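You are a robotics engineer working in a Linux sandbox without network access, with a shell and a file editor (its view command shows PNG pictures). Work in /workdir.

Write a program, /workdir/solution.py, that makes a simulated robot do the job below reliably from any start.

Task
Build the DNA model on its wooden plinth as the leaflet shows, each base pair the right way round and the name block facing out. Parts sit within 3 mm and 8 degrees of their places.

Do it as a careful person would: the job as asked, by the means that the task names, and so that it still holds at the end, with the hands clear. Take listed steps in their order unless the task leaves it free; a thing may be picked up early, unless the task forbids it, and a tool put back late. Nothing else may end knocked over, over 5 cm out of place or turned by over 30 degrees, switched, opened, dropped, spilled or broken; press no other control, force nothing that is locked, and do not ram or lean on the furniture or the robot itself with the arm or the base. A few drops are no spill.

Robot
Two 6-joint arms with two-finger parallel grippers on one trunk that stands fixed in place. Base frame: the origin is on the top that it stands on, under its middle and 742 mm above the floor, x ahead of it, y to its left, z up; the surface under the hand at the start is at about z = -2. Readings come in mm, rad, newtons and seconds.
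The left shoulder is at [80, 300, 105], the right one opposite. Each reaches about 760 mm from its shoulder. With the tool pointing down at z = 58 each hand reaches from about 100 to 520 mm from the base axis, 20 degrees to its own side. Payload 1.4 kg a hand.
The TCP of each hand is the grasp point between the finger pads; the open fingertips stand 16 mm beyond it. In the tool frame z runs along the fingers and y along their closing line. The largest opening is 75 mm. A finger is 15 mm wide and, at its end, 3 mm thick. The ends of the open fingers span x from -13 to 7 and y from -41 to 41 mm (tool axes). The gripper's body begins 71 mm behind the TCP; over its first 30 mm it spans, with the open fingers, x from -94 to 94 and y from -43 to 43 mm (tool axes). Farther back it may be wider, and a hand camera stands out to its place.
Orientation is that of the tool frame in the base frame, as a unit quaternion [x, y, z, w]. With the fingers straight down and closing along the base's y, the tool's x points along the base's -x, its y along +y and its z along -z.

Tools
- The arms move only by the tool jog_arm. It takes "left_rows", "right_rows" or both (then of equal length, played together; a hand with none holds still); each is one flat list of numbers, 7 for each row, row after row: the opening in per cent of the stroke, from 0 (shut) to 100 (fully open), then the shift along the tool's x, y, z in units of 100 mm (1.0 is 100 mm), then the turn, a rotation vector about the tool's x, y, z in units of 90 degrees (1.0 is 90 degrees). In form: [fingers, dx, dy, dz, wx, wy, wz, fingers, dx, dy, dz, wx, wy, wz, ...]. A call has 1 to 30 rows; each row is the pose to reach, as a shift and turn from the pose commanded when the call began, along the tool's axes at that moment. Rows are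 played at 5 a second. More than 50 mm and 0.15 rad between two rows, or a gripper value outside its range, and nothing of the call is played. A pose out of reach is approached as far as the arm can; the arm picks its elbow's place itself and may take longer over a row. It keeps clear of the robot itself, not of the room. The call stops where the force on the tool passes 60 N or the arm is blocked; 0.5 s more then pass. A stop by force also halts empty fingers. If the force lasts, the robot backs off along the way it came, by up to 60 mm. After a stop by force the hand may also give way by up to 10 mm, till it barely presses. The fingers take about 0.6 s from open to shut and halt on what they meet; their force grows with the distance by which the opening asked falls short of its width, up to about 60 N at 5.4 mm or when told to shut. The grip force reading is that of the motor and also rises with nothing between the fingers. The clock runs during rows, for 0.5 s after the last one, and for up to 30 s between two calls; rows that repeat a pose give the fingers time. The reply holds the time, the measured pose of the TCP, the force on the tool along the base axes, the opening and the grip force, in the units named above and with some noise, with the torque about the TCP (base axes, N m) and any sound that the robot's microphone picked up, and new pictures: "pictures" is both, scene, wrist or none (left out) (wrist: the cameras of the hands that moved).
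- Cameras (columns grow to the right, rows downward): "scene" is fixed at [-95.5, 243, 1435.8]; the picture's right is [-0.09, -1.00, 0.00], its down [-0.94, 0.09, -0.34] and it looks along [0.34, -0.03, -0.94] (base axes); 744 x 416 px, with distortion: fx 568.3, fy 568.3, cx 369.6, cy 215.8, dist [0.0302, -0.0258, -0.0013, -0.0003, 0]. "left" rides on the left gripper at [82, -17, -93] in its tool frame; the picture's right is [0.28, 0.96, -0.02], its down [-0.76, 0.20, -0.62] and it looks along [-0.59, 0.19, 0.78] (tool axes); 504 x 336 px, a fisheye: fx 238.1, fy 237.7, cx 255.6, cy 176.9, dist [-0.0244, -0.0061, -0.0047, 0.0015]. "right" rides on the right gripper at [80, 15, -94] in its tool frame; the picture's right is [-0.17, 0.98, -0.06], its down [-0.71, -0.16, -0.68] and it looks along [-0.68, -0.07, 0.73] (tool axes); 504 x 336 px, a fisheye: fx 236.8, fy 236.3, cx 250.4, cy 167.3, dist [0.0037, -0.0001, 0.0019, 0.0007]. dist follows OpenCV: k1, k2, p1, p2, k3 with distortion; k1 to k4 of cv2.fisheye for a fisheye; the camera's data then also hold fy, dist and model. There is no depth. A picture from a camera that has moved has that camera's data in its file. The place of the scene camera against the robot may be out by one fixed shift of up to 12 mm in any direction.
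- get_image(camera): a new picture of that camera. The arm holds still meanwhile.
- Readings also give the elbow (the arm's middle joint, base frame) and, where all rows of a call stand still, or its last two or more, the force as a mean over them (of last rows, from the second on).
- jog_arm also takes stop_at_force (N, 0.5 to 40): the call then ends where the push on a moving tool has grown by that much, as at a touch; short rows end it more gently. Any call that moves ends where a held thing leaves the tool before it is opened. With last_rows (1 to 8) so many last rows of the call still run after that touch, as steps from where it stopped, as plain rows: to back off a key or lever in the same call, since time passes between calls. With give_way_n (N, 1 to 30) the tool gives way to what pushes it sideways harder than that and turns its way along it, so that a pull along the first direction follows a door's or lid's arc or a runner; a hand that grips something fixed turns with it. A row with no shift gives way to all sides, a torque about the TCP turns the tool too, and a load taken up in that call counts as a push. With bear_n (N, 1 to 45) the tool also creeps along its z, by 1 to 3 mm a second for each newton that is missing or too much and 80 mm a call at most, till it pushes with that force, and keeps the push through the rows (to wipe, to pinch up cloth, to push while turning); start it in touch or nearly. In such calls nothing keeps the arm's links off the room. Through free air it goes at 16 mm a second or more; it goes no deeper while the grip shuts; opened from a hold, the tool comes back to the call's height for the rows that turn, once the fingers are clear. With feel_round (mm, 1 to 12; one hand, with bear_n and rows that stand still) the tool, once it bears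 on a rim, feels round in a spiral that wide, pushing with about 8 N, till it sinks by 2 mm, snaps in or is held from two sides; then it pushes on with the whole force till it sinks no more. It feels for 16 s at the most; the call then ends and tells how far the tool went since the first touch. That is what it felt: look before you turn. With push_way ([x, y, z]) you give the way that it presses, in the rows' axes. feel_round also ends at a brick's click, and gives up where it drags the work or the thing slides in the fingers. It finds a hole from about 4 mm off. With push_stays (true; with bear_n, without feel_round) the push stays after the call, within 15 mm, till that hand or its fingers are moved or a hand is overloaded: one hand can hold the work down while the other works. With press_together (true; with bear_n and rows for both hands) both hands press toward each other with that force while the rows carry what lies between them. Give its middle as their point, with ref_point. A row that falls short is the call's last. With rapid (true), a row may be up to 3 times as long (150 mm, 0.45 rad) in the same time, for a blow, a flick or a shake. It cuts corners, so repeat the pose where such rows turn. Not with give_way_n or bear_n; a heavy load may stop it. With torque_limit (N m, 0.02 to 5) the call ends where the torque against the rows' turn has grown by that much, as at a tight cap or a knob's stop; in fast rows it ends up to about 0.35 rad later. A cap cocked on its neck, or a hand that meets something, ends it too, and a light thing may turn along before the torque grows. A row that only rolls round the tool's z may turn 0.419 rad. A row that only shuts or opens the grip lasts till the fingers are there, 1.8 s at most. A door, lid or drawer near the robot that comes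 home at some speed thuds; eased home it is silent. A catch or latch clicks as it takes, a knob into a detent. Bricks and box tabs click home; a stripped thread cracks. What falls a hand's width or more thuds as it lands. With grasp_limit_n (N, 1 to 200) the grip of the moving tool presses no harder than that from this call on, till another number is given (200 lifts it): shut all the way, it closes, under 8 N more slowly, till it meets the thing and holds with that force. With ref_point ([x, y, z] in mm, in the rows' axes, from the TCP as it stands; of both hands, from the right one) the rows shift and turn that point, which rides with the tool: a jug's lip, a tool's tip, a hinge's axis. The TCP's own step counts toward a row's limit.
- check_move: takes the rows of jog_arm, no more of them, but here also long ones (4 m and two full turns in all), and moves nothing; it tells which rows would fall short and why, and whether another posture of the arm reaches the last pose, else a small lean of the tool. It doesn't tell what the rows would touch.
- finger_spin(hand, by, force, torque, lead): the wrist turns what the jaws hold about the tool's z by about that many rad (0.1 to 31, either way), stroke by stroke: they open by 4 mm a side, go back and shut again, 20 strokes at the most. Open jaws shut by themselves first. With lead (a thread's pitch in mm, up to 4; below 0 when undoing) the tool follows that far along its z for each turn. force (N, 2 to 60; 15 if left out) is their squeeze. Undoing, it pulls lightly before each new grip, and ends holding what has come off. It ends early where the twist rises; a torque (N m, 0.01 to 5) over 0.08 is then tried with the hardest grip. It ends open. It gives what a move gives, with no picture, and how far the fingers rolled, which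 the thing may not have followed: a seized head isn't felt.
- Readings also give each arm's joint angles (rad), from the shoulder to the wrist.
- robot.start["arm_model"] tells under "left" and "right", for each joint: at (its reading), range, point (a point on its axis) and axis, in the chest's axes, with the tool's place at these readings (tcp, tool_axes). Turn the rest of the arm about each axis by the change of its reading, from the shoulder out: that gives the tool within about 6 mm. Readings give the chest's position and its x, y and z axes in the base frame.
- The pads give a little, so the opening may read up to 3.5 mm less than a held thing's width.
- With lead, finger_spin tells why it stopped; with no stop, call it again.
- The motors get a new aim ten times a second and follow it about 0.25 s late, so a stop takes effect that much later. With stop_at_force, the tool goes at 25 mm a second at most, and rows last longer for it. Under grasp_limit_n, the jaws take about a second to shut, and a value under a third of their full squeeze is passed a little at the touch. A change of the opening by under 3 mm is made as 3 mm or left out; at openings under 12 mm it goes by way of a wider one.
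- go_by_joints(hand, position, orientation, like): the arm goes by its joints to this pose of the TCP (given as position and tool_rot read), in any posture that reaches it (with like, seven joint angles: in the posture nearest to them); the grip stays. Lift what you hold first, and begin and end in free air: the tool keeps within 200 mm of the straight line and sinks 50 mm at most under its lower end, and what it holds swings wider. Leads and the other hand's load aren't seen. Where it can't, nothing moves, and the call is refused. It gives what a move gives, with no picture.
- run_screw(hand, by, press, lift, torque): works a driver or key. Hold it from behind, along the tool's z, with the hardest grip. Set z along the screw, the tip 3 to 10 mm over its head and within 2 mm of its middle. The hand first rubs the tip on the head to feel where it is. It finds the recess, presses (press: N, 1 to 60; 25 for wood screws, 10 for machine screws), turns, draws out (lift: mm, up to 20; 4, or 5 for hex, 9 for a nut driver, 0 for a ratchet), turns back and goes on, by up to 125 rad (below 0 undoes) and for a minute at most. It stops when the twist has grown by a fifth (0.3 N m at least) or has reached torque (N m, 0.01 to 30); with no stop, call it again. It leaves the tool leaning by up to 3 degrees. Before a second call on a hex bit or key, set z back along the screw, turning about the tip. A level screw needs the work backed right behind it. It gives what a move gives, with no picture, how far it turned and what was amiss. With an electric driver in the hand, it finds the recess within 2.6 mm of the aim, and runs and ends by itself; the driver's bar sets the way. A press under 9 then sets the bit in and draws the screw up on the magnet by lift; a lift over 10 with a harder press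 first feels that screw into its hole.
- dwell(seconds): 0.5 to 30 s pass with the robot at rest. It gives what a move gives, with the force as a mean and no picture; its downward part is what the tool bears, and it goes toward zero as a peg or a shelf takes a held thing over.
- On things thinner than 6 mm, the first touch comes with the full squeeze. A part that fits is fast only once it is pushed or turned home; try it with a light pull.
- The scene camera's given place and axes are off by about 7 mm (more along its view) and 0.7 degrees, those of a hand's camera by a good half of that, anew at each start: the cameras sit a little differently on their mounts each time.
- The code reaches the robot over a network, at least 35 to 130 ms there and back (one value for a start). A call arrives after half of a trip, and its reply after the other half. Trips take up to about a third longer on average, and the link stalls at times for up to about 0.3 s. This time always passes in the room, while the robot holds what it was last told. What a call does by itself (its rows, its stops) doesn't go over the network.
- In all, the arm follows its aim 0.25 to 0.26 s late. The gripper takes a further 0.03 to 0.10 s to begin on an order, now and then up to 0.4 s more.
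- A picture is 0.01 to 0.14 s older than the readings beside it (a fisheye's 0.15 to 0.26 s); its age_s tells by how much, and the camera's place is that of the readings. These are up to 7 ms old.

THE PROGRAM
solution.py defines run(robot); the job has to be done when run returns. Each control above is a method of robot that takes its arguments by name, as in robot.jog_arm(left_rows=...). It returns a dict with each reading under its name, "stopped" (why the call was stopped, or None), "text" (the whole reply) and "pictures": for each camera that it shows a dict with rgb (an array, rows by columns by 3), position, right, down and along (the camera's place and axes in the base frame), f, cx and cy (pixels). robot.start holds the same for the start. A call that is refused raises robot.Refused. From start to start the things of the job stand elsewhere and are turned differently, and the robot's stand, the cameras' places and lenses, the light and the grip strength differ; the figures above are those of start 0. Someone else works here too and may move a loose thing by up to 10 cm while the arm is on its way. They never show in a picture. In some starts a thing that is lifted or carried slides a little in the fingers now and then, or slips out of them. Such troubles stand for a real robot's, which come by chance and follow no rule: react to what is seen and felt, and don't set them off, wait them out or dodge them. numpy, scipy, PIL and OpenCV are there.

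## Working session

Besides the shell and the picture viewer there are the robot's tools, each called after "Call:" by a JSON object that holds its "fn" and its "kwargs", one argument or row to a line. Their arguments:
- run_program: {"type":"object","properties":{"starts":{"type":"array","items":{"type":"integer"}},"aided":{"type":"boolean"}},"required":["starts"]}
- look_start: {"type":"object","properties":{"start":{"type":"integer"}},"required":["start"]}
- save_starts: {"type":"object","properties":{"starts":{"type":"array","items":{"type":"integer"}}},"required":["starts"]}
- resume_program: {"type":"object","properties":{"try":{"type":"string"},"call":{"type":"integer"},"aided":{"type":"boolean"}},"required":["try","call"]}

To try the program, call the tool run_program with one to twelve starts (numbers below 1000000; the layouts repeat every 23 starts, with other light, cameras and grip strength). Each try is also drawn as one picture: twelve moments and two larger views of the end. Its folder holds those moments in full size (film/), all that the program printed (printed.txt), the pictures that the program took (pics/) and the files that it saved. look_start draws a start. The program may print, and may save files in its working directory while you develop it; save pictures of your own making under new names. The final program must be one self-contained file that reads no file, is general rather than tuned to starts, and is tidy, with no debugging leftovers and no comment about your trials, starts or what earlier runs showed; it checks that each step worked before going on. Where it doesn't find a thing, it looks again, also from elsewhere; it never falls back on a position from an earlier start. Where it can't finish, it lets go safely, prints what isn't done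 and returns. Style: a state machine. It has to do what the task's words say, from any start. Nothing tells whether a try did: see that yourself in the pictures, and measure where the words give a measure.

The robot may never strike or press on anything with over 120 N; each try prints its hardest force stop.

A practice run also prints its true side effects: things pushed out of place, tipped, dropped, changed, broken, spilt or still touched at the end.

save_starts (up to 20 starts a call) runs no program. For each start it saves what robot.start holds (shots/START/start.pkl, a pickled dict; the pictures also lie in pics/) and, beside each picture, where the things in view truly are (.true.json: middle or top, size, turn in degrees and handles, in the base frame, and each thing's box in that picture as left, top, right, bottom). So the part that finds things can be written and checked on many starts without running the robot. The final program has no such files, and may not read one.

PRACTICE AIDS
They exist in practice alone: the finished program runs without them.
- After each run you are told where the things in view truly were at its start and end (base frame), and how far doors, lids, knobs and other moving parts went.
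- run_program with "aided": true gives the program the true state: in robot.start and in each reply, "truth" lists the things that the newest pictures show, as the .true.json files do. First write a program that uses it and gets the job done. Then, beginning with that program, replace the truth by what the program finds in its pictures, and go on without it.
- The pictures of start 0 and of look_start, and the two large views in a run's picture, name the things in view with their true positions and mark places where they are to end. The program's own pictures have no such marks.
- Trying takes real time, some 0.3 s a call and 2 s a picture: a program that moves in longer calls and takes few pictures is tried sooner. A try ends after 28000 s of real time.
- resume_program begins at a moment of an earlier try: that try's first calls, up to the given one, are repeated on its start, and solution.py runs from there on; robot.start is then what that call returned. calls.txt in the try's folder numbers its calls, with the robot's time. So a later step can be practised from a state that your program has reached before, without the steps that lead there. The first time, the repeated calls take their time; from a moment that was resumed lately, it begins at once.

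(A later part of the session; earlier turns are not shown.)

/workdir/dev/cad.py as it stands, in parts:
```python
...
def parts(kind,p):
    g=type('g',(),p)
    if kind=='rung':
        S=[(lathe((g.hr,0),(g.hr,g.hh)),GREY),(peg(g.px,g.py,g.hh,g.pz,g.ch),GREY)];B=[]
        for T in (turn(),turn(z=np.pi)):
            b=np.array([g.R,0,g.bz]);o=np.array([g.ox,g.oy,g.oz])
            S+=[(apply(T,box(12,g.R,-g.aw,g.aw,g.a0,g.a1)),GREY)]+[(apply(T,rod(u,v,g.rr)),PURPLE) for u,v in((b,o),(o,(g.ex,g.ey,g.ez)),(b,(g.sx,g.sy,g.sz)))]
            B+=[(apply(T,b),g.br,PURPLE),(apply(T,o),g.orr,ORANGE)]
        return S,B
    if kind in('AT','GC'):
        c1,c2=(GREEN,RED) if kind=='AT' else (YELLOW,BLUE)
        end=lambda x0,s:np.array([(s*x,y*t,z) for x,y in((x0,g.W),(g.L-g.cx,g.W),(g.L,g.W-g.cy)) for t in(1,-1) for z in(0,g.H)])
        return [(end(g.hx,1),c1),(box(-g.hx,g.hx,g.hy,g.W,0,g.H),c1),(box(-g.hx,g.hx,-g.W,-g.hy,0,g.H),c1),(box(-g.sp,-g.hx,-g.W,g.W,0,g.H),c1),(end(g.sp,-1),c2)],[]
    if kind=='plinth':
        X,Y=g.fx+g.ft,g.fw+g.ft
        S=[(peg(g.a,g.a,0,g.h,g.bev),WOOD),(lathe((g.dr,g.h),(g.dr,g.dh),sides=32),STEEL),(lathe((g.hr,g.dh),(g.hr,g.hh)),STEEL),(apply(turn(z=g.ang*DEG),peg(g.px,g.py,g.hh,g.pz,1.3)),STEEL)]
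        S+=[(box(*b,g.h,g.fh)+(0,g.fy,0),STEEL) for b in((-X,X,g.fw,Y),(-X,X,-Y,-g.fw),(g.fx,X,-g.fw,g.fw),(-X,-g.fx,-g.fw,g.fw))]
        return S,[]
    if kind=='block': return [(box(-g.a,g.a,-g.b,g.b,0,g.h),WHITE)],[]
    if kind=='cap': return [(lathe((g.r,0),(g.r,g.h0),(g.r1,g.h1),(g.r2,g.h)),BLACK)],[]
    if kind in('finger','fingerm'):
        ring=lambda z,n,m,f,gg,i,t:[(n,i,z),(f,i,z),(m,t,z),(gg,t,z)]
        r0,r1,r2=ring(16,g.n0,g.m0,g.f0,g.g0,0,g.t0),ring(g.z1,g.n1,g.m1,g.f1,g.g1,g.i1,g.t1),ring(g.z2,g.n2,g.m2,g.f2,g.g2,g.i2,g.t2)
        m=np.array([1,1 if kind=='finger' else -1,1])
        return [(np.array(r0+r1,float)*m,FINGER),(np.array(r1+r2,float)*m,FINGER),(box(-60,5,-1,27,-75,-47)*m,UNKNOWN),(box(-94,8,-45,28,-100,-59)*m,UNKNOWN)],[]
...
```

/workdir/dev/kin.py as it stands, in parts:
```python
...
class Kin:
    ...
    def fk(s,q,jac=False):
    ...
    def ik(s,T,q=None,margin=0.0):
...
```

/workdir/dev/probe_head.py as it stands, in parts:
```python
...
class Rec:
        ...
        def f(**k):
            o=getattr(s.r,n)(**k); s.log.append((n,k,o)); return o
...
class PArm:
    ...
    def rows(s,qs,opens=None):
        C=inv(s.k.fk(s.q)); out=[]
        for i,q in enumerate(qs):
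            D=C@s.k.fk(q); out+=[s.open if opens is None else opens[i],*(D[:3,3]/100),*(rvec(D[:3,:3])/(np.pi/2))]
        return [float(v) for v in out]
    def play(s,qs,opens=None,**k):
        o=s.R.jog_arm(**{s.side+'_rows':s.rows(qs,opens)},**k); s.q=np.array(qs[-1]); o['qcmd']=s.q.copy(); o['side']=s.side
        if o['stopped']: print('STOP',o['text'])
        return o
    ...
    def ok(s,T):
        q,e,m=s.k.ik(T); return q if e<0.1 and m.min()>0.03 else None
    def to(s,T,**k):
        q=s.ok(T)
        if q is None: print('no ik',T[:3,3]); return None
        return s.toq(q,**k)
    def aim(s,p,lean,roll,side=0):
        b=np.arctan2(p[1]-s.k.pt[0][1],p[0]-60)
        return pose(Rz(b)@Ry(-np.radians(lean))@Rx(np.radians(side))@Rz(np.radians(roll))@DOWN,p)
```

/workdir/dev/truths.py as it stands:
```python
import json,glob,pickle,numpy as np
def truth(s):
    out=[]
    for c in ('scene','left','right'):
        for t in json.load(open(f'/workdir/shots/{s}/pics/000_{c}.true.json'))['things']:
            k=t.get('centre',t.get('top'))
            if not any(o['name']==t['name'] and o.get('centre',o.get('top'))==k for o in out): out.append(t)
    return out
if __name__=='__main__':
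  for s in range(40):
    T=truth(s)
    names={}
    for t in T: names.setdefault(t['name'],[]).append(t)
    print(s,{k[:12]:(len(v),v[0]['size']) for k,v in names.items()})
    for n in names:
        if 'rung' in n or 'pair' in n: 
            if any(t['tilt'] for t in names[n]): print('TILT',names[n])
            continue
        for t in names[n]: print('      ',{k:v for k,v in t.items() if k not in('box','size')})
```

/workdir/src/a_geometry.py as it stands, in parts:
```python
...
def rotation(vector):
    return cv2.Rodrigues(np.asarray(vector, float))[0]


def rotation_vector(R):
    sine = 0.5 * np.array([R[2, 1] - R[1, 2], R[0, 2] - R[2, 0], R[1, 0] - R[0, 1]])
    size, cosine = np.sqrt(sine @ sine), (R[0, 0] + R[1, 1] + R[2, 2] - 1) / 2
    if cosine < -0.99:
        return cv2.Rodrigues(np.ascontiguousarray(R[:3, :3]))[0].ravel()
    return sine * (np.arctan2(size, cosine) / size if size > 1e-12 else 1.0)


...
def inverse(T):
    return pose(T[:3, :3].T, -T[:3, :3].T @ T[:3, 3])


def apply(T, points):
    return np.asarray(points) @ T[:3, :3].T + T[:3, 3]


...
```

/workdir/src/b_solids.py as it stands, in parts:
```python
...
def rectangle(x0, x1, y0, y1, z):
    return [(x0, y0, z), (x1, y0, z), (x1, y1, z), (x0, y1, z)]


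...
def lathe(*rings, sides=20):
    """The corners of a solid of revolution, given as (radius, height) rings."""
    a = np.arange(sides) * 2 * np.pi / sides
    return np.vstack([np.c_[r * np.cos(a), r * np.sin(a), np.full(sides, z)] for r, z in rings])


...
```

View /workdir/view/a.png

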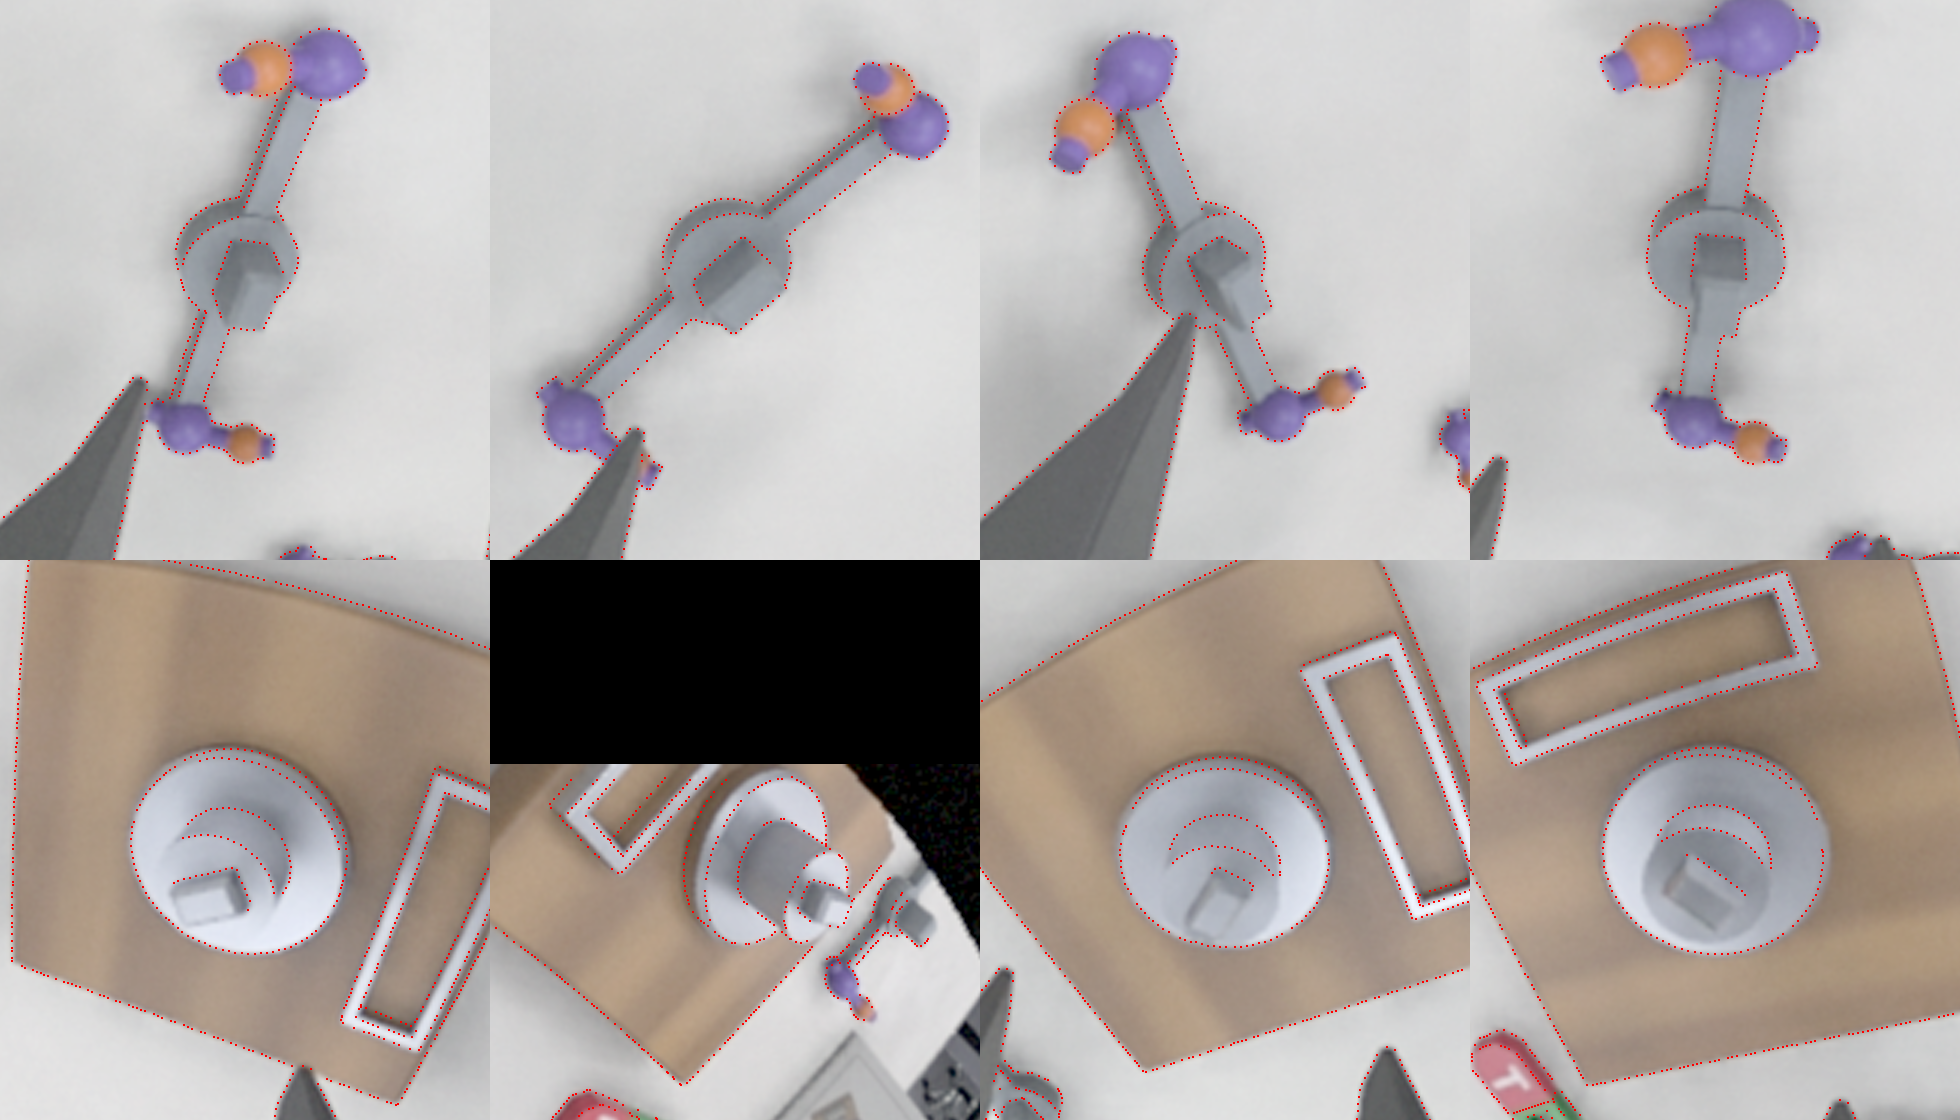

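```bash
cd /workdir/dev; python3 - <<'E'
s=open('cad.py').read()
s=s.replace("(peg(g.a,g.a,0,g.h,g.bev),WOOD),(lathe((g.dr,g.h),(g.dr,g.dh),sides=32),STEEL)","(np.vstack([peg(g.a,g.a,g.bev0,g.h,g.bev),rectangle(g.bev0-g.a,g.a-g.bev0,g.bev0-g.a,g.a-g.bev0,0)]),WOOD),(lathe((g.dr,g.h),(g.dr,g.dh0),(g.hr,g.dh),sides=32),STEEL)").replace("dh0=25)","dh0=25,bev0=1.5)")
open('cad.py','w').write(s)
import json
P=json.load(open('P.json')); P['plinth'].update(a=70,dr=30,dh=29,dh0=24,ang=126); json.dump(P,open('P.json','w'))
E
python3 fitkit.py 1 >/dev/null; python3 fitkit.py 1 | grep -E "^(2 |rung|pair|plinth)"
cat > fitarm.py <<'E'
from cad import *
import kin
from scipy.optimize import least_squares
D=pickle.load(open('poses0.pkl','rb')); st=pickle.load(open('/workdir/shots/0/start.pkl','rb'))
for side in('left','right'):
    K=kin.Kin(st,side); R=[d for d in D if d[0]==side]
    print(side); prev=None; rows=[]
    for _,q,qc,Cr,C,H,Q,M,Tr in R:
        q=np.array(q)[kin.J]; dq=np.zeros(6) if prev is None else q-prev; prev=q
        if Q<.6: continue
        Tt=C@M; qt=K.ik(Tt,q)[0]; qr=K.ik(Tr,q)[0]
        rows.append((q,dq,qc,Tt,Tr,C,H,M))
        if len(rows)%2==0: print(q,'read-cmd',(q-qc)/DEG,'ik-read',(qr-q)/DEG,'true-read',(qt-q)/DEG,''.join('+' if a>.01 else '-' if a<-.01 else '0' for a in dq),(Tt-Tr)[:3,3].round(1))
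    pickle.dump(rows,open(f'rows_{side}.pkl','wb'))
E
python3 fitarm.py
```

```text
2 0.886 {'rung': 0.14, 'plinth': 0.18, 'AT': 0.1, 'GC': 0.11, 'block': 0.16, 'cap': 0.09}
2 0.885 {'rung': 0.14, 'plinth': 0.17, 'AT': 0.1, 'GC': 0.11, 'block': 0.15, 'cap': 0.09}
2 0.886 {'rung': 0.14, 'plinth': 0.17, 'AT': 0.1, 'GC': 0.11, 'block': 0.15, 'cap': 0.09}
rung {'hr': 14.97, 'hh': 9.42, 'px': 7.93, 'py': 4.98, 'pz': 25.39, 'ch': 1.56, 'aw': 3.99, 'a0': 1.99, 'a1': 7.56, 'R': 55.0, 'bz': 9.46, 'br': 8.09, 'ox': 52.59, 'oy': 16.08, 'oz': 18.37, 'orr': 5.69, 'rr': 3.5, 'ex': 50.06, 'ey': 22.72, 'ez': 22.04, 'sx': 54.14, 'sy': -9.9, 'sz': 3.69, 'ac': 0.8}
pair {'L': 43.62, 'W': 10.8, 'H': 8.02, 'cx': 6.83, 'cy': 5.0, 'hx': 8.25, 'hy': 5.32, 'sp': 11.99}
plinth {'a': 69.57, 'h': 20.44, 'dr': 28.36, 'dh': 28.56, 'hr': 15.15, 'hh': 45.58, 'pz': 52.3, 'px': 8.04, 'py': 5.02, 'fy': -52.88, 'fx': 36.0, 'fw': 8.69, 'ft': 3.58, 'fh': 26.37, 'ang': 123.97, 'bev': 1.6, 'dr2': 27.0, 'dh0': 28.12, 'bev0': 4.46}
left
[-0.96  0.79  0.94  1.41  1.57 -0.  ] read-cmd [ 0.01 -0.34  0.29 -0.28  0.02 -0.11] ik-read [-0.04  0.11 -0.12  0.09 -0.02  0.07] true-read [ 0.46 -1.68  3.43 -2.39  1.54 -2.31] 000000 [-3.6 -0.3 -2.4]
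[-0.96  0.8   0.93  1.41  1.57 -0.  ] read-cmd [ 0.01 -0.05  0.12 -0.17 -0.1  -0.11] ik-read [ 0.01 -0.13  0.23 -0.1   0.04  0.02] true-read [ 0.46 -1.7   3.43 -2.28  1.61 -2.3 ] 000000 [-3.8 -0.1 -2.4]
[-0.96  0.8   0.93  1.41  1.57 -0.  ] read-cmd [ 0.01 -0.05  0.12 -0.06 -0.1  -0.11] ik-read [ 0.02 -0.14  0.24 -0.22  0.04  0.03] true-read [ 0.46 -1.71  3.43 -2.4   1.61 -2.3 ] 000000 [-3.9 -0.  -2.4]
[-0.84  0.38  1.31  1.44  1.57  0.  ] read-cmd [-0.13  0.42 -0.23 -0.75 -0.1   0.  ] ik-read [ 0.02 -0.04  0.16 -0.02  0.01  0.01] true-read [ 0.19 -1.28  2.04 -1.42  1.6  -2.47] +-++00 [-5.3  2.4 -1.2]
[-0.76 -0.09  2.22  0.48  1.65 -0.29] read-cmd [-0.01  0.16  0.36 -0.17 -0.22 -0.51] ik-read [-0.08 -0.01 -0.05  0.03 -0.08 -0.13] true-read [ 0.78 -1.62  1.62 -0.73  1.78 -1.81] ---+-+ [-4.5 -1.8  1.1]
[-0.88  0.45  1.52  1.24  1.35 -0.42] read-cmd [ 0.36 -0.48  0.52 -0.39  0.39  0.05] ik-read [ 0.01 -0.02 -0.08  0.06  0.03  0.08] true-read [ 0.54 -1.21  1.97 -1.68  1.73 -2.4 ] -+-+-+ [-3.6  1.3 -3.1]
[-0.81  0.11  1.92  0.82  1.32 -0.83] read-cmd [ 0.21  0.37 -0.21  0.22  0.25  0.51] ik-read [ 0.06  0.04 -0.07  0.    0.04  0.08] true-read [ 0.65 -1.37  1.72 -1.07  1.77 -1.95] --+--- [-3.8 -0.1 -0.5]
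[-0.86  0.51  1.4   1.37  1.55  0.09] read-cmd [ 0.1  -0.49  0.38 -0.2   0.17  0.4 ] ik-read [-0.02  0.02  0.02 -0.03 -0.03  0.07] true-read [ 0.55 -1.24  2.23 -2.02  1.6  -2.4 ] -+-+-- [-3.5  1.1 -2.9]
[-1.41  0.12  2.    0.49  1.31  0.22] read-cmd [ 0.31  0.1   0.02  0.06  0.3  -0.03] ik-read [-0.05  0.01  0.   -0.02 -0.    0.02] true-read [-0.07 -0.42  1.34 -0.5   1.31 -2.47] --+--+ [-6.2 -3.4 -5.7]
[-0.99  0.1   2.07  0.54  1.92 -0.93] read-cmd [-0.13  0.18  0.02  0.18 -0.32  0.31] ik-read [ 0.05  0.03 -0.05 -0.01 -0.02  0.01] true-read [ 0.26 -1.14  1.43 -0.61  1.13 -1.53] +-+-+- [-4.3 -2.5  1.8]
[-0.37  0.34  1.37  1.43  1.57 -0.  ] read-cmd [ 0.07  0.36 -0.12 -0.28 -0.21 -0.17] ik-read [-0.    0.02  0.05  0.02 -0.01 -0.05] true-read [ 0.6  -1.43  1.77 -1.49  1.83 -2.1 ] ++-+-- [-2.2  3.   0.2]
[-0.36  0.4   1.58  1.16  1.8   0.55] read-cmd [-0.16  0.42 -0.23  0.18 -0.23 -0.2 ] ik-read [ 0.03  0.12 -0.13  0.18  0.07  0.09] true-read [ 0.95 -1.33  1.67 -1.25  1.83 -1.76] +-+-+0 [-2.5  0.1  1.2]
[-0.47 -0.18  2.32  0.58  1.78  1.52] read-cmd [-0.08  0.09  0.04  0.02 -0.28 -0.04] ik-read [-0.1   0.09 -0.12  0.1  -0.07 -0.03] true-read [ 0.87 -1.68  1.31 -0.43  2.04 -1.53] +-+-++ [-5.2 -1.3  0.6]
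[-0.35  0.73  0.75  1.4   1.57  0.  ] read-cmd [-0.08 -0.44  0.64 -0.13 -0.1   0.  ] ik-read [ 0.05 -0.09  0.19 -0.09  0.03  0.06] true-read [ 0.63 -2.6   4.22 -2.36  1.84 -1.91] ++-++- [-4.   0.9  1.6]
[-0.45  0.58  1.27  1.08  1.65  1.3 ] read-cmd [ 0.26 -0.48  0.51 -0.35 -0.13 -0.07] ik-read [-0.02 -0.05 -0.03 -0.01 -0.   -0.01] true-read [ 1.   -1.55  2.5  -1.81  1.99 -1.89] -+-+++ [-3.2 -3.6 -1.4]
[-0.27  0.87  0.82  1.3   1.71 -0.24] read-cmd [ 0.18 -0.59  0.62 -0.44  0.18 -0.55] ik-read [ 0.07 -0.08  0.23 -0.13  0.02 -0.01] true-read [ 1.12 -1.95  3.33 -2.21  1.84 -1.83] -+-+-+ [-0.2 -2.1  2.4]
[ 0.07 -0.21  2.21  0.63  1.35  0.66] read-cmd [ 0.49  0.5  -0.48  0.31  0.49 -0.23] ik-read [ 0.08 -0.02 -0.07  0.04  0.01  0.07] true-read [ 1.59 -1.25  1.05 -0.95  2.84 -1.5 ] --+--+ [-1.7  1.1 -2. ]
[ 0.19 -0.26  2.22  0.83  1.74  1.7 ] read-cmd [ 0.15  0.23 -0.16  0.2  -0.38  0.04] ik-read [-0.02 -0.1   0.01 -0.05  0.03  0.08] true-read [ 2.08 -1.35  0.84 -0.55  2.91 -1.23] --+-++ [-3.2 -1.5  0.8]
[ 0.31 -0.04  2.01  0.91  1.3  -1.08] read-cmd [-0.1  -0.26  0.24 -0.37  0.48  0.6 ] ik-read [-0.    0.04  0.01  0.09 -0.09 -0.05] true-read [ 1.59 -1.01  0.8  -1.03  2.85 -1.05] ++-+-- [1.9 0.1 1.9]
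[ 0.55  0.12  1.8   1.11  1.87 -0.52] read-cmd [-0.01 -0.1  -0.13  0.15 -0.05  0.46] ik-read [-0.06 -0.01 -0.01 -0.07  0.04 -0.05] true-read [ 1.64 -0.38  0.17 -0.46  2.64 -0.83] +0+-+- [ 1.7 -2.6  4.4]
[-0.07  0.05  1.98  1.05  1.3   1.3 ] read-cmd [ 0.25  0.6  -0.44  0.35  0.13 -0.37] ik-read [-0.04  0.08 -0.16  0.06 -0.04 -0.07] true-read [ 1.36 -1.51  1.27 -1.35  2.45 -1.56] --+--+ [-3.8 -0.2 -2.6]
[0.46 0.47 1.44 1.45 1.9  0.14] read-cmd [-0.13 -0.48  0.36 -0.22 -0.09  0.11] ik-read [ 0.04  0.05 -0.04 -0.03 -0.02  0.03] true-read [ 1.43 -0.5   0.4  -1.23  2.22 -1.05] ++-++- [ 3.7 -2.3  1.9]
[ 0.91  0.18  1.57  1.39  1.57 -0.  ] read-cmd [-0.17  0.24 -0.17  0.06 -0.21 -0.11] ik-read [-0.02  0.    0.05 -0.02  0.01 -0.03] true-read [ 1.78  0.07  0.03 -1.19  3.01 -0.88] ++-+-+ [ 3.6 -3.7 -0.9]
[ 1.13 -0.11  2.19  0.74  1.85 -0.32] read-cmd [ 0.34 -0.1   0.14 -0.05  0.39  0.02] ik-read [-0.01 -0.01 -0.03  0.1  -0.07 -0.01] true-read [ 1.99  0.15  0.15 -0.84  3.19 -1.49] -+-+-+ [ 2.  -3.6  2.9]
[0.75 0.01 2.05 0.91 1.62 0.95] read-cmd [ 0.1   0.   -0.08  0.07 -0.22 -0.18] ik-read [-0.07  0.04  0.06 -0.   -0.05 -0.06] true-read [ 1.9  -0.27  0.36 -1.04  3.1  -1.19] --+-++ [ 1.3 -1.2 -0.9]
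[ 1.15  0.29  1.78  1.24  1.67 -0.96] read-cmd [ 0.18 -0.28  0.1  -0.04  0.25  0.35] ik-read [-0.02 -0.    0.03 -0.02 -0.01 -0.03] true-read [ 1.79  0.7  -0.53 -1.01  2.74 -1.01] -+-+-- [ 3.  -8.7  0.2]
[ 0.69  0.07  2.18  0.26  1.67 -1.2 ] read-cmd [-0.36  0.47 -0.82  0.96 -0.05  0.29] ik-read [ 0.05 -0.05  0.07 -0.09 -0.09 -0.05] true-read [ 1.83 -0.2   0.35 -0.72  3.16 -1.1 ] +-+-+- [-1. -3.  4.]
[ 0.7   0.53  1.42  0.96  1.96 -0.02] read-cmd [-0.17 -0.53  0.03 -0.07 -0.56 -0.38] ik-read [-0.05  0.02  0.02  0.05  0.04  0.01] true-read [ 1.31 -0.13  0.1  -0.44  2.8  -1.58] ++--++ [ 0.9 -2.7  4.4]
right
[ 0.19 -0.06  2.1   1.1   1.57  0.  ] read-cmd [-0.21  0.29 -0.38  0.29 -0.22  0.1 ] ik-read [-0.03 -0.06 -0.03  0.09 -0.03 -0.05] true-read [-0.14  2.28 -1.89  1.86 -0.34 -2.5 ] 000000 [ 1.2 -1.2  0.3]
[ 0.2  -0.07  2.1   1.1   1.57  0.  ] read-cmd [-0.03  0.06 -0.27  0.18 -0.22 -0.01] ik-read [-0.03  0.08 -0.03 -0.04 -0.01  0.01] true-read [-0.17  2.28 -1.78  1.71 -0.35 -2.35] 000000 [ 0.8 -1.2  0.4]
[ 0.2  -0.07  2.1   1.1   1.57  0.  ] read-cmd [-0.15  0.06 -0.27  0.18 -0.22 -0.01] ik-read [ 0.06  0.08 -0.03 -0.04 -0.01 -0.01] true-read [-0.05  2.29 -1.8   1.72 -0.35 -2.35] 000000 [ 0.8 -1.1  0.4]
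[0.15 0.12 1.63 1.38 1.57 0.  ] read-cmd [ 0.13 -0.57  0.62 -0.44 -0.11 -0.01] ik-read [ 0.    0.14 -0.13  0.02  0.02  0.05] true-read [ 0.08  2.12 -2.07  2.12 -0.52 -2.54] -+-+00 [ 0.1 -0.1  0.2]
[ 0.22  0.05  2.04  1.14  1.37 -1.71] read-cmd [-0.26  0.15  0.    0.05  0.2   0.26] ik-read [ 0.05 -0.04 -0.01  0.03  0.03 -0.  ] true-read [-0.2   1.75 -1.76  1.97 -0.17 -2.42] +-+--- [ 1.4  0.1 -0.3]
[0.58 0.47 1.17 1.41 1.57 0.  ] read-cmd [-0.41 -0.39  0.27 -0.07 -0.28 -0.01] ik-read [ 0.06  0.1  -0.03  0.02  0.01  0.05] true-read [-0.32  2.42 -2.9   3.23  0.2  -2.73] ++-++- [ 0.9 -5.5 -1.3]
[ 0.6   0.63  1.3   1.3   1.48 -0.49] read-cmd [ 0.16 -0.49  0.45 -0.38  0.23  0.03] ik-read [-0.05  0.05 -0.04 -0.02 -0.02  0.08] true-read [-0.23  2.33 -3.29  3.14  0.47 -2.65] -+-+-- [ 3.2 -3.2  0.1]
[0.3  0.61 1.46 1.32 1.28 1.36] read-cmd [ 0.26 -0.1   0.03 -0.03  0.33 -0.09] ik-read [-0.03 -0.01  0.04  0.04 -0.01 -0.02] true-read [-0.49  2.53 -3.46  3.26 -0.37 -3.1 ] -+-+-+ [ 1.5 -2.1  0.9]
[ 0.62  0.32  1.77  0.76  1.59 -0.19] read-cmd [ 0.17  0.26 -0.05  0.08  0.31 -0.06] ik-read [ 0.05 -0.08  0.04  0.02 -0.07  0.05] true-read [-0.29  1.99 -2.1   2.84  0.21 -3.36] --+--+ [ 1.5 -5.8 -3.8]
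[ 0.73  0.32  1.78  0.76  1.8  -0.31] read-cmd [-0.32 -0.36  0.35 -0.14 -0.38  0.27] ik-read [ 0.04  0.02  0.04 -0.04  0.05 -0.05] true-read [-0.63  1.98 -1.86  2.64  0.22 -3.15] ++-++- [ 2.4 -7.1 -3.4]
[ 1.2   0.04  2.08  0.72  1.98 -0.08] read-cmd [-0.32  0.16 -0.29  0.45 -0.38  0.45] ik-read [ 0.07  0.04  0.05 -0.08  0.02  0.  ] true-read [-1.47  1.81 -0.3   1.27  0.2  -4.28] +-+-+- [  8.  -10.5  -5.7]
```

```bash
cd /workdir/dev; cat > fitarm2.py <<'E'
from cad import *
import kin
st=pickle.load(open('/workdir/shots/0/start.pkl','rb'))
def skew(p): return np.cross(np.eye(3),p)
for side in('left',):
    K=kin.Kin(st,side); rows=pickle.load(open(f'rows_{side}.pkl','rb'))[6:]
    F={};Y=[];W=[];last=np.zeros(6)
    for q,dq,qc,Tt,Tr,C,H,M in rows:
        q=K.ik(Tr,q)[0]
        T,J,Pj=K.fk(q,True); p=Tr[:3,3]; R=Tr[:3,:3]
        y=np.r_[(Tt-Tr)[:3,3],rotation_vector(Tt@inverse(Tr))]; Y.append(y)
        last=np.where(abs(dq)>.01,np.sign(dq),last)
        Z=np.zeros((3,3)); f={}
        f['tool']=np.block([[R,Z],[Z,R]]); f['off']=J
        f['base']=np.block([[np.eye(3),-skew(p)],[Z,np.eye(3)]]); f['wrot']=np.vstack([Z,np.eye(3)])
        f['gain']=J*q; f['sin']=np.c_[J*np.sin(q),J*np.cos(q)]; f['sin2']=np.c_[J*np.sin(2*q),J*np.cos(2*q)]; f['lash']=J*last; f['fric']=J*(q-qc)*100
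        ms=[(1.0,(Pj[1]+Pj[2])/2,1),(1.0,(Pj[2]+Pj[3])/2,2),(.5,Pj[3],2),(.4,Pj[4],3),(1.0,apply(T,[-40,0,-110]),5)]
        tau=np.array([sum(m*np.cross(c-Pj[i],-UP)@J[3:,i] for m,c,l in ms if l>=i) for i in range(6)])/100
        f['grav']=J*tau
        f['lin']=np.vstack([np.kron(np.eye(3),p/300),np.zeros((3,9))])
        Rb=rotation([0,0,-q[0]]); f['l1']=f['base']@np.block([[Rb,np.cross(Pj[0],Rb.T).T],[Z,Rb]])
        for k,v in f.items(): F.setdefault(k,[]).append(v)
        if len(Y)%4==0: print(p.round(),y[:3],y[3:]/DEG,R.T@y[3:]/DEG)
    Y=np.array(Y); w=np.r_[1,1,1,150,150,150]
    def fit(ks,pr=False):
        A=np.concatenate([np.array(F[k]) for k in ks],2)*w[:,None]; A=A.reshape(-1,A.shape[2]); y=(Y*w).ravel()
        x=np.linalg.lstsq(A,y,rcond=1e-7)[0]; r=(A@x-y).reshape(-1,6)/w; r[:,3:]/=DEG
        print(ks,A.shape[1],r.std(0))
        if pr:
            i=0
            for k in ks: n=F[k][0].shape[1]; print('   ',k,x[i:i+n]/DEG); i+=n
    b=['tool','off']
    fit(b)
    for k in F: fit(b+[k])
    fit(b+['base','wrot']); fit(b+['base','wrot','lash'],1); fit(b+['base','lash','grav','sin']); fit(b+['base','wrot','lash','grav'],1); fit(b+['base','wrot','lash','grav','gain']);fit(b+['base','wrot','lash','grav','sin']); fit(b+['base','wrot','lash','grav','lin']);fit(list(F),1)
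E
python3 fitarm2.py
```

```text
[277. 540.  63.] [-4.5  -1.76  1.14] [ 2.17  1.28 -1.33] [-1.58 -0.3   2.35]
[300. 538.  72.] [-3.76 -0.12 -0.47] [ 2.4   0.79 -1.97] [-1.44  0.78  2.75]
[172. 660.  70.] [-6.25 -3.4  -5.72] [ 0.57  2.29 -1.39] [-1.38  0.14  2.36]
[354. 415. 138.] [-2.19  3.02  0.21] [ 2.17 -0.46 -2.62] [-1.86 -1.21  2.63]
[341. 434.  60.] [-5.19 -1.29  0.64] [ 2.5   0.67 -1.41] [ 0.92 -1.76  2.17]
[484. 473.  78.] [-3.23 -3.58 -1.4 ] [ 2.39  0.48 -2.41] [ 0.33 -1.93  2.81]
[352. 216. 100.] [-1.72  1.13 -2.05] [ 3.08 -1.7  -1.4 ] [-1.15 -1.92  3.06]
[343. 201.  87.] [1.92 0.11 1.92] [ 2.4  -2.52 -1.74] [-2.    1.79  2.82]
[348. 234.  92.] [-3.79 -0.22 -2.62] [ 2.71 -1.81 -2.64] [ 0.46 -2.62  3.24]
[229.  83. 139.] [ 3.62 -3.69 -0.88] [ 0.94 -3.06 -2.63] [-3.   -1.12  2.62]
[248.  87.  64.] [ 1.33 -1.24 -0.89] [ 1.7  -2.99 -2.51] [-0.66 -2.97  2.98]
[400.  94.  64.] [-0.97 -2.97  3.96] [ 2.21 -2.37 -0.67] [-1.41  1.79  2.4 ]
['tool', 'off'] 12 [2.06 1.66 1.56 0.42 0.26 0.23]
['tool', 'off', 'tool'] 18 [2.06 1.66 1.56 0.42 0.26 0.23]
['tool', 'off', 'off'] 18 [2.06 1.66 1.56 0.42 0.26 0.23]
['tool', 'off', 'base'] 18 [0.67 0.74 0.42 0.19 0.2  0.22]
['tool', 'off', 'wrot'] 15 [2.07 1.66 1.52 0.2  0.22 0.23]
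['tool', 'off', 'gain'] 18 [1.83 1.12 1.65 0.41 0.22 0.34]
['tool', 'off', 'sin'] 24 [1.69 1.3  1.59 0.41 0.23 0.34]
['tool', 'off', 'sin2'] 24 [1.72 1.47 1.56 0.4  0.22 0.32]
['tool', 'off', 'lash'] 18 [2.1  1.61 1.53 0.39 0.24 0.17]
['tool', 'off', 'fric'] 18 [1.99 1.65 1.52 0.42 0.26 0.2 ]
['tool', 'off', 'grav'] 18 [2.03 1.68 1.42 0.41 0.21 0.2 ]
['tool', 'off', 'lin'] 21 [0.66 0.93 0.72 0.45 0.24 0.2 ]
['tool', 'off', 'l1'] 18 [2.15 1.55 1.41 0.45 0.24 0.23]
['tool', 'off', 'base', 'wrot'] 21 [0.67 0.74 0.42 0.19 0.2  0.22]
['tool', 'off', 'base', 'wrot', 'lash'] 27 [0.47 0.53 0.41 0.16 0.17 0.13]
    tool [ -27.28    0.03 -194.33    0.13   -0.15   -0.18]
    off [ 0.67  0.48 -0.   -0.54  2.46 -2.21]
    base [ -56.34 -281.71 -258.71   -0.14   -0.83    0.06]
    wrot [-0.06 -0.09 -0.11]
    lash [-0.15 -0.   -0.03 -0.07 -0.06 -0.08]
['tool', 'off', 'base', 'lash', 'grav', 'sin'] 42 [0.37 0.44 0.32 0.12 0.09 0.13]
['tool', 'off', 'base', 'wrot', 'lash', 'grav'] 33 [0.4  0.49 0.32 0.13 0.09 0.13]
    tool [-21.74   0.04 -78.62   0.11  -0.08  -0.2 ]
    off [ 0.64 -0.06 -0.18 -0.63  2.45 -2.24]
    base [ -54.92 -274.58 -237.95   -0.1    -0.94    0.02]
    wrot [-0.06  0.03 -0.09]
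    lash [-0.13 -0.02 -0.02 -0.04 -0.05 -0.06]
    grav [0.   0.04 0.03 0.53 0.83 4.6 ]
['tool', 'off', 'base', 'wrot', 'lash', 'grav', 'gain'] 39 [0.39 0.48 0.31 0.12 0.08 0.13]
['tool', 'off', 'base', 'wrot', 'lash', 'grav', 'sin'] 45 [0.37 0.44 0.31 0.11 0.09 0.13]
['tool', 'off', 'base', 'wrot', 'lash', 'grav', 'lin'] 42 [0.39 0.48 0.32 0.13 0.09 0.13]
['tool', 'off', 'base', 'wrot', 'gain', 'sin', 'sin2', 'lash', 'fric', 'grav', 'lin', 'l1'] 84 [0.32 0.37 0.28 0.11 0.08 0.13]
    tool [18.02  0.64 21.52  0.1   0.02 -0.22]
    off [ -0.13  11.89 -23.14  39.3  338.14  -2.37]
    base [ -27.7  -138.49   36.2    -0.03   -1.09   -0.13]
    wrot [-0.11  0.18 -0.1 ]
    gain [  -0.16  -60.8    13.65  -56.31 -248.32   -0.42]
    sin [   0.3    77.09    5.75   57.69   73.32    0.67   -0.03  -24.69   18.03  -51.28 -347.08    0.15]
    sin2 [-0.07 -8.76 -2.36 -1.09 48.78 -0.17  0.02  6.33  1.73  9.89 18.99 -0.1 ]
    lash [-0.18 -0.02 -0.02 -0.04 -0.07 -0.09]
    fric [-0.21 -0.    0.    0.03 -0.12 -0.08]
    grav [-0.    0.27 -0.3   1.32  4.31  4.78]
    lin [-145.13    9.53  -63.74    9.53 -131.75  -25.14  -63.73  -25.14  -57.34]
    l1 [17.73 -4.85 36.2  -0.04  4.66 -0.64]
```

```bash
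cd /workdir
cat > dev/p3.py <<'E'
def main(R):
    L=PArm(R,'left')
    T=L.aim([330,380,100],5,0)
    L.to(T,hold=0)
    for i in range(6): o=R.dwell(seconds=0.5); o['qcmd']=L.q
    for ax in (0,1,2):
        for st in (.5,.5,.5,.5,0,0,-.5,-.5,-.5,-.5,0,0,2,0,-2,0):
            T[ax,3]+=st; L.play([L.ok(T)])
    for st in (-2,-2,-2,-2,-2,-2,0,0,12,0,0,-12,0,0):
        T[2,3]+=st; L.play([L.ok(T)])
    for i in range(3): o=R.dwell(seconds=3); o['qcmd']=L.q
E
cat dev/kin.py dev/probe_head.py dev/p3.py > solution.py
```

```text
(no output)
```

Call:
{"fn": "run_program", "kwargs": {
  "starts": [0,3,6,14],
  "aided": true
}}

```text
start 0: the program ran to its end; ended at 66 s after 73 calls; force stops 0; side effects: none; picture: runs/006_start0/film.png
truly, at the start (base frame, mm): model plinth middle [342.0, 211.0, 24.0], turned -99.0 degrees; name block middle [467.0, -135.0, 8.0], turned -24.0 degrees; backbone rung middle [166.0, 218.0, 11.0], turned -75.0 degrees; green and red base pair middle [170.0, -49.0, 2.0], turned 29.0 degrees; backbone rung middle [352.0, 415.0, 11.0], turned 11.0 degrees; green and red base pair middle [417.0, 96.0, 2.0], turned -2.0 degrees; backbone rung middle [277.0, 540.0, 11.0], turned 3.0 degrees; yellow and blue base pair middle [228.0, 83.0, 2.0], turned -29.0 degrees; backbone rung middle [173.0, 642.0, 11.0], turned -102.0 degrees; yellow and blue base pair middle [441.0, 5.0, 2.0], turned -162.0 degrees; backbone rung middle [489.0, 265.0, 11.0], turned 77.0 degrees; yellow and blue base pair middle [365.0, -98.0, 2.0], turned -179.0 degrees; backbone rung middle [488.0, 456.0, 11.0], turned 22.0 degrees; green and red base pair middle [215.0, 29.0, 2.0], turned -3.0 degrees; backbone rung middle [426.0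, 663.0, 11.0], turned 69.0 degrees; green and red base pair middle [425.0, -50.0, 2.0], turned 2.0 degrees
truly, at the end (base frame, mm): model plinth middle [342.0, 211.0, 24.0], turned -99.0 degrees; name block middle [467.0, -135.0, 8.0], turned -24.0 degrees; backbone rung middle [166.0, 218.0, 11.0], turned -75.0 degrees; green and red base pair middle [170.0, -49.0, 2.0], turned 29.0 degrees; backbone rung middle [352.0, 415.0, 11.0], turned 11.0 degrees; green and red base pair middle [417.0, 96.0, 2.0], turned -2.0 degrees; backbone rung middle [277.0, 540.0, 11.0], turned 3.0 degrees; yellow and blue base pair middle [228.0, 83.0, 2.0], turned -29.0 degrees; backbone rung middle [173.0, 642.0, 11.0], turned -102.0 degrees; yellow and blue base pair middle [441.0, 5.0, 2.0], turned -162.0 degrees; backbone rung middle [489.0, 265.0, 11.0], turned 77.0 degrees; yellow and blue base pair middle [365.0, -98.0, 2.0], turned -179.0 degrees; backbone rung middle [488.0, 456.0, 11.0], turned 22.0 degrees; green and red base pair middle [215.0, 29.0, 2.0], turned -3.0 degrees; backbone rung middle [426.0, 663.0, 11.0], turned 69.0 degrees; green and red base pair middle [425.0, -50.0, 2.0], turned 2.0 degrees
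left t 0.8 [445. 297. 112.] err [-2.   0.   0.3] [-0.1  0.5 -0.1] [-1.3, 0.1, 0.0] None

start 3: the program ran to its end; ended at 68 s after 73 calls; force stops 0; side effects: none; picture: runs/006_start3/film.png
truly, at the start (base frame, mm): model plinth middle [358.0, -193.0, 17.0], turned -90.0 degrees; name block middle [619.0, -547.0, 1.0], turned 108.0 degrees; backbone rung middle [156.0, -76.0, 4.0], turned 74.0 degrees; green and red base pair middle [238.0, -350.0, -4.0], turned -165.0 degrees; backbone rung middle [424.0, 299.0, 4.0], turned -150.0 degrees; green and red base pair middle [449.0, -500.0, -4.0], turned -166.0 degrees; backbone rung middle [217.0, 68.0, 4.0], turned 180.0 degrees; yellow and blue base pair middle [295.0, -580.0, -4.0], turned -153.0 degrees; backbone rung middle [158.0, 192.0, 4.0], turned 62.0 degrees; yellow and blue base pair middle [460.0, -342.0, -4.0], turned 34.0 degrees; backbone rung middle [485.0, -216.0, 4.0], turned -70.0 degrees; yellow and blue base pair middle [472.0, -427.0, -4.0], turned -159.0 degrees; backbone rung middle [435.0, -44.0, 4.0], turned 67.0 degrees; green and red base pair middle [253.0, -401.0, -4.0], turned -3.0 degrees; backbone rung middle [563.0, 111.0, 4.0], turned 7.0 degrees; green and red base pair middle [373.0, -381.0, -4.0], turned -7.0 degrees
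truly, at the end (base frame, mm): model plinth middle [358.0, -193.0, 17.0], turned -90.0 degrees; name block middle [619.0, -547.0, 1.0], turned 108.0 degrees; backbone rung middle [156.0, -76.0, 4.0], turned 74.0 degrees; green and red base pair middle [238.0, -350.0, -4.0], turned -165.0 degrees; backbone rung middle [424.0, 299.0, 4.0], turned -150.0 degrees; green and red base pair middle [449.0, -500.0, -4.0], turned -166.0 degrees; backbone rung middle [217.0, 68.0, 4.0], turned 180.0 degrees; yellow and blue base pair middle [295.0, -580.0, -4.0], turned -153.0 degrees; backbone rung middle [158.0, 192.0, 4.0], turned 62.0 degrees; yellow and blue base pair middle [460.0, -342.0, -4.0], turned 34.0 degrees; backbone rung middle [485.0, -216.0, 4.0], turned -70.0 degrees; yellow and blue base pair middle [472.0, -427.0, -4.0], turned -159.0 degrees; backbone rung middle [435.0, -44.0, 4.0], turned 67.0 degrees; green and red base pair middle [253.0, -401.0, -4.0], turned -3.0 degrees; backbone rung middle [563.0, 111.0, 4.0], turned 7.0 degrees; green and red base pair middle [373.0, -381.0, -4.0], turned -7.0 degrees
left t 0.8 [446. 296. 110.] err [-3.  -0.5 -0.3] [-0.   0.7 -0.1] [-3.0, -0.4, -0.6] None

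start 6: the program ran to its end; ended at 70 s after 73 calls; force stops 0; side effects: none; picture: runs/006_start6/film.png
truly, at the start (base frame, mm): model plinth middle [294.0, 204.0, 24.0], turned -96.0 degrees; name block middle [433.0, -141.0, 7.0], turned -2.0 degrees; backbone rung middle [260.0, 353.0, 10.0], turned -4.0 degrees; green and red base pair middle [383.0, -96.0, 1.0], turned 175.0 degrees; backbone rung middle [410.0, 398.0, 10.0], turned -74.0 degrees; green and red base pair middle [479.0, 79.0, 1.0], turned 5.0 degrees; backbone rung middle [217.0, 424.0, 10.0], turned -1.0 degrees; yellow and blue base pair middle [422.0, -38.0, 1.0], turned 1.0 degrees; backbone rung middle [357.0, 521.0, 10.0], turned -160.0 degrees; yellow and blue base pair middle [214.0, -97.0, 1.0], turned -2.0 degrees; backbone rung middle [424.0, 206.0, 10.0], turned -72.0 degrees; yellow and blue base pair middle [199.0, -45.0, 1.0], turned -2.0 degrees; backbone rung middle [532.0, 369.0, 10.0], turned 176.0 degrees; green and red base pair middle [281.0, 73.0, 1.0], turned -4.0 degrees; backbone rung middle [249.0, 668.0, 10.0], turned -48.0 degrees; green and red base pair middle [408.0, 29.0, 1.0], turned 9.0 degrees
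truly, at the end (base frame, mm): model plinth middle [294.0, 204.0, 24.0], turned -96.0 degrees; name block middle [433.0, -141.0, 7.0], turned -2.0 degrees; backbone rung middle [327.0, 342.0, 10.0], turned -4.0 degrees; green and red base pair middle [383.0, -96.0, 1.0], turned 175.0 degrees; backbone rung middle [410.0, 398.0, 10.0], turned -74.0 degrees; green and red base pair middle [479.0, 79.0, 1.0], turned 5.0 degrees; backbone rung middle [217.0, 424.0, 10.0], turned -1.0 degrees; yellow and blue base pair middle [422.0, -38.0, 1.0], turned 1.0 degrees; backbone rung middle [357.0, 521.0, 10.0], turned -160.0 degrees; yellow and blue base pair middle [214.0, -97.0, 1.0], turned -2.0 degrees; backbone rung middle [424.0, 206.0, 10.0], turned -72.0 degrees; yellow and blue base pair middle [199.0, -45.0, 1.0], turned -2.0 degrees; backbone rung middle [532.0, 369.0, 10.0], turned 176.0 degrees; green and red base pair middle [281.0, 73.0, 1.0], turned -4.0 degrees; backbone rung middle [249.0, 668.0, 10.0], turned -48.0 degrees; green and red base pair middle [408.0, 29.0, 1.0], turned 9.0 degrees
left t 0.8 [445. 296. 109.] err [-0.4 -0.  -0.4] [-0.1  0.1 -0.1] [2.8, 0.3, 1.2] None

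start 14: the program ran to its end; ended at 73 s after 73 calls; force stops 0; side effects: none; picture: runs/006_start14/film.png
truly, at the start (base frame, mm): model plinth middle [334.0, 230.0, 20.0], turned -90.0 degrees; name block middle [245.0, -184.0, 5.0], turned 7.0 degrees; backbone rung middle [182.0, 264.0, 8.0], turned -80.0 degrees; green and red base pair middle [176.0, 3.0, 0.0], turned -3.0 degrees; backbone rung middle [220.0, 388.0, 8.0], turned -146.0 degrees; green and red base pair middle [422.0, -17.0, 0.0], turned -168.0 degrees; backbone rung middle [334.0, 475.0, 8.0], turned 83.0 degrees; yellow and blue base pair middle [286.0, -15.0, 0.0], turned 150.0 degrees; backbone rung middle [462.0, 684.0, 8.0], turned -17.0 degrees; yellow and blue base pair middle [322.0, 96.0, 0.0], turned 6.0 degrees; backbone rung middle [445.0, 253.0, 8.0], turned -87.0 degrees; yellow and blue base pair middle [277.0, -65.0, 0.0], turned -11.0 degrees; backbone rung middle [271.0, 642.0, 8.0], turned -136.0 degrees; green and red base pair middle [180.0, 65.0, 0.0], turned -171.0 degrees; backbone rung middle [454.0, 525.0, 8.0], turned 29.0 degrees; green and red base pair middle [416.0, 45.0, 0.0], turned -6.0 degrees
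truly, at the end (base frame, mm): model plinth middle [334.0, 230.0, 20.0], turned -90.0 degrees; name block middle [245.0, -184.0, 5.0], turned 7.0 degrees; backbone rung middle [182.0, 264.0, 8.0], turned -80.0 degrees; green and red base pair middle [176.0, 3.0, 0.0], turned -3.0 degrees; backbone rung middle [220.0, 388.0, 8.0], turned -146.0 degrees; green and red base pair middle [422.0, -17.0, 0.0], turned -168.0 degrees; backbone rung middle [334.0, 475.0, 8.0], turned 83.0 degrees; yellow and blue base pair middle [286.0, -15.0, 0.0], turned 150.0 degrees; backbone rung middle [462.0, 684.0, 8.0], turned -17.0 degrees; yellow and blue base pair middle [322.0, 96.0, 0.0], turned 6.0 degrees; backbone rung middle [445.0, 253.0, 8.0], turned -87.0 degrees; yellow and blue base pair middle [277.0, -65.0, 0.0], turned -11.0 degrees; backbone rung middle [271.0, 642.0, 8.0], turned -136.0 degrees; green and red base pair middle [180.0, 65.0, 0.0], turned -171.0 degrees; backbone rung middle [454.0, 525.0, 8.0], turned 29.0 degrees; green and red base pair middle [416.0, 45.0, 0.0], turned -6.0 degrees
left t 0.9 [446. 297. 118.] err [-2.4 -0.7 -0.4] [-0.2  0.6 -0.1] [-3.3, 0.7, -0.3] None
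```

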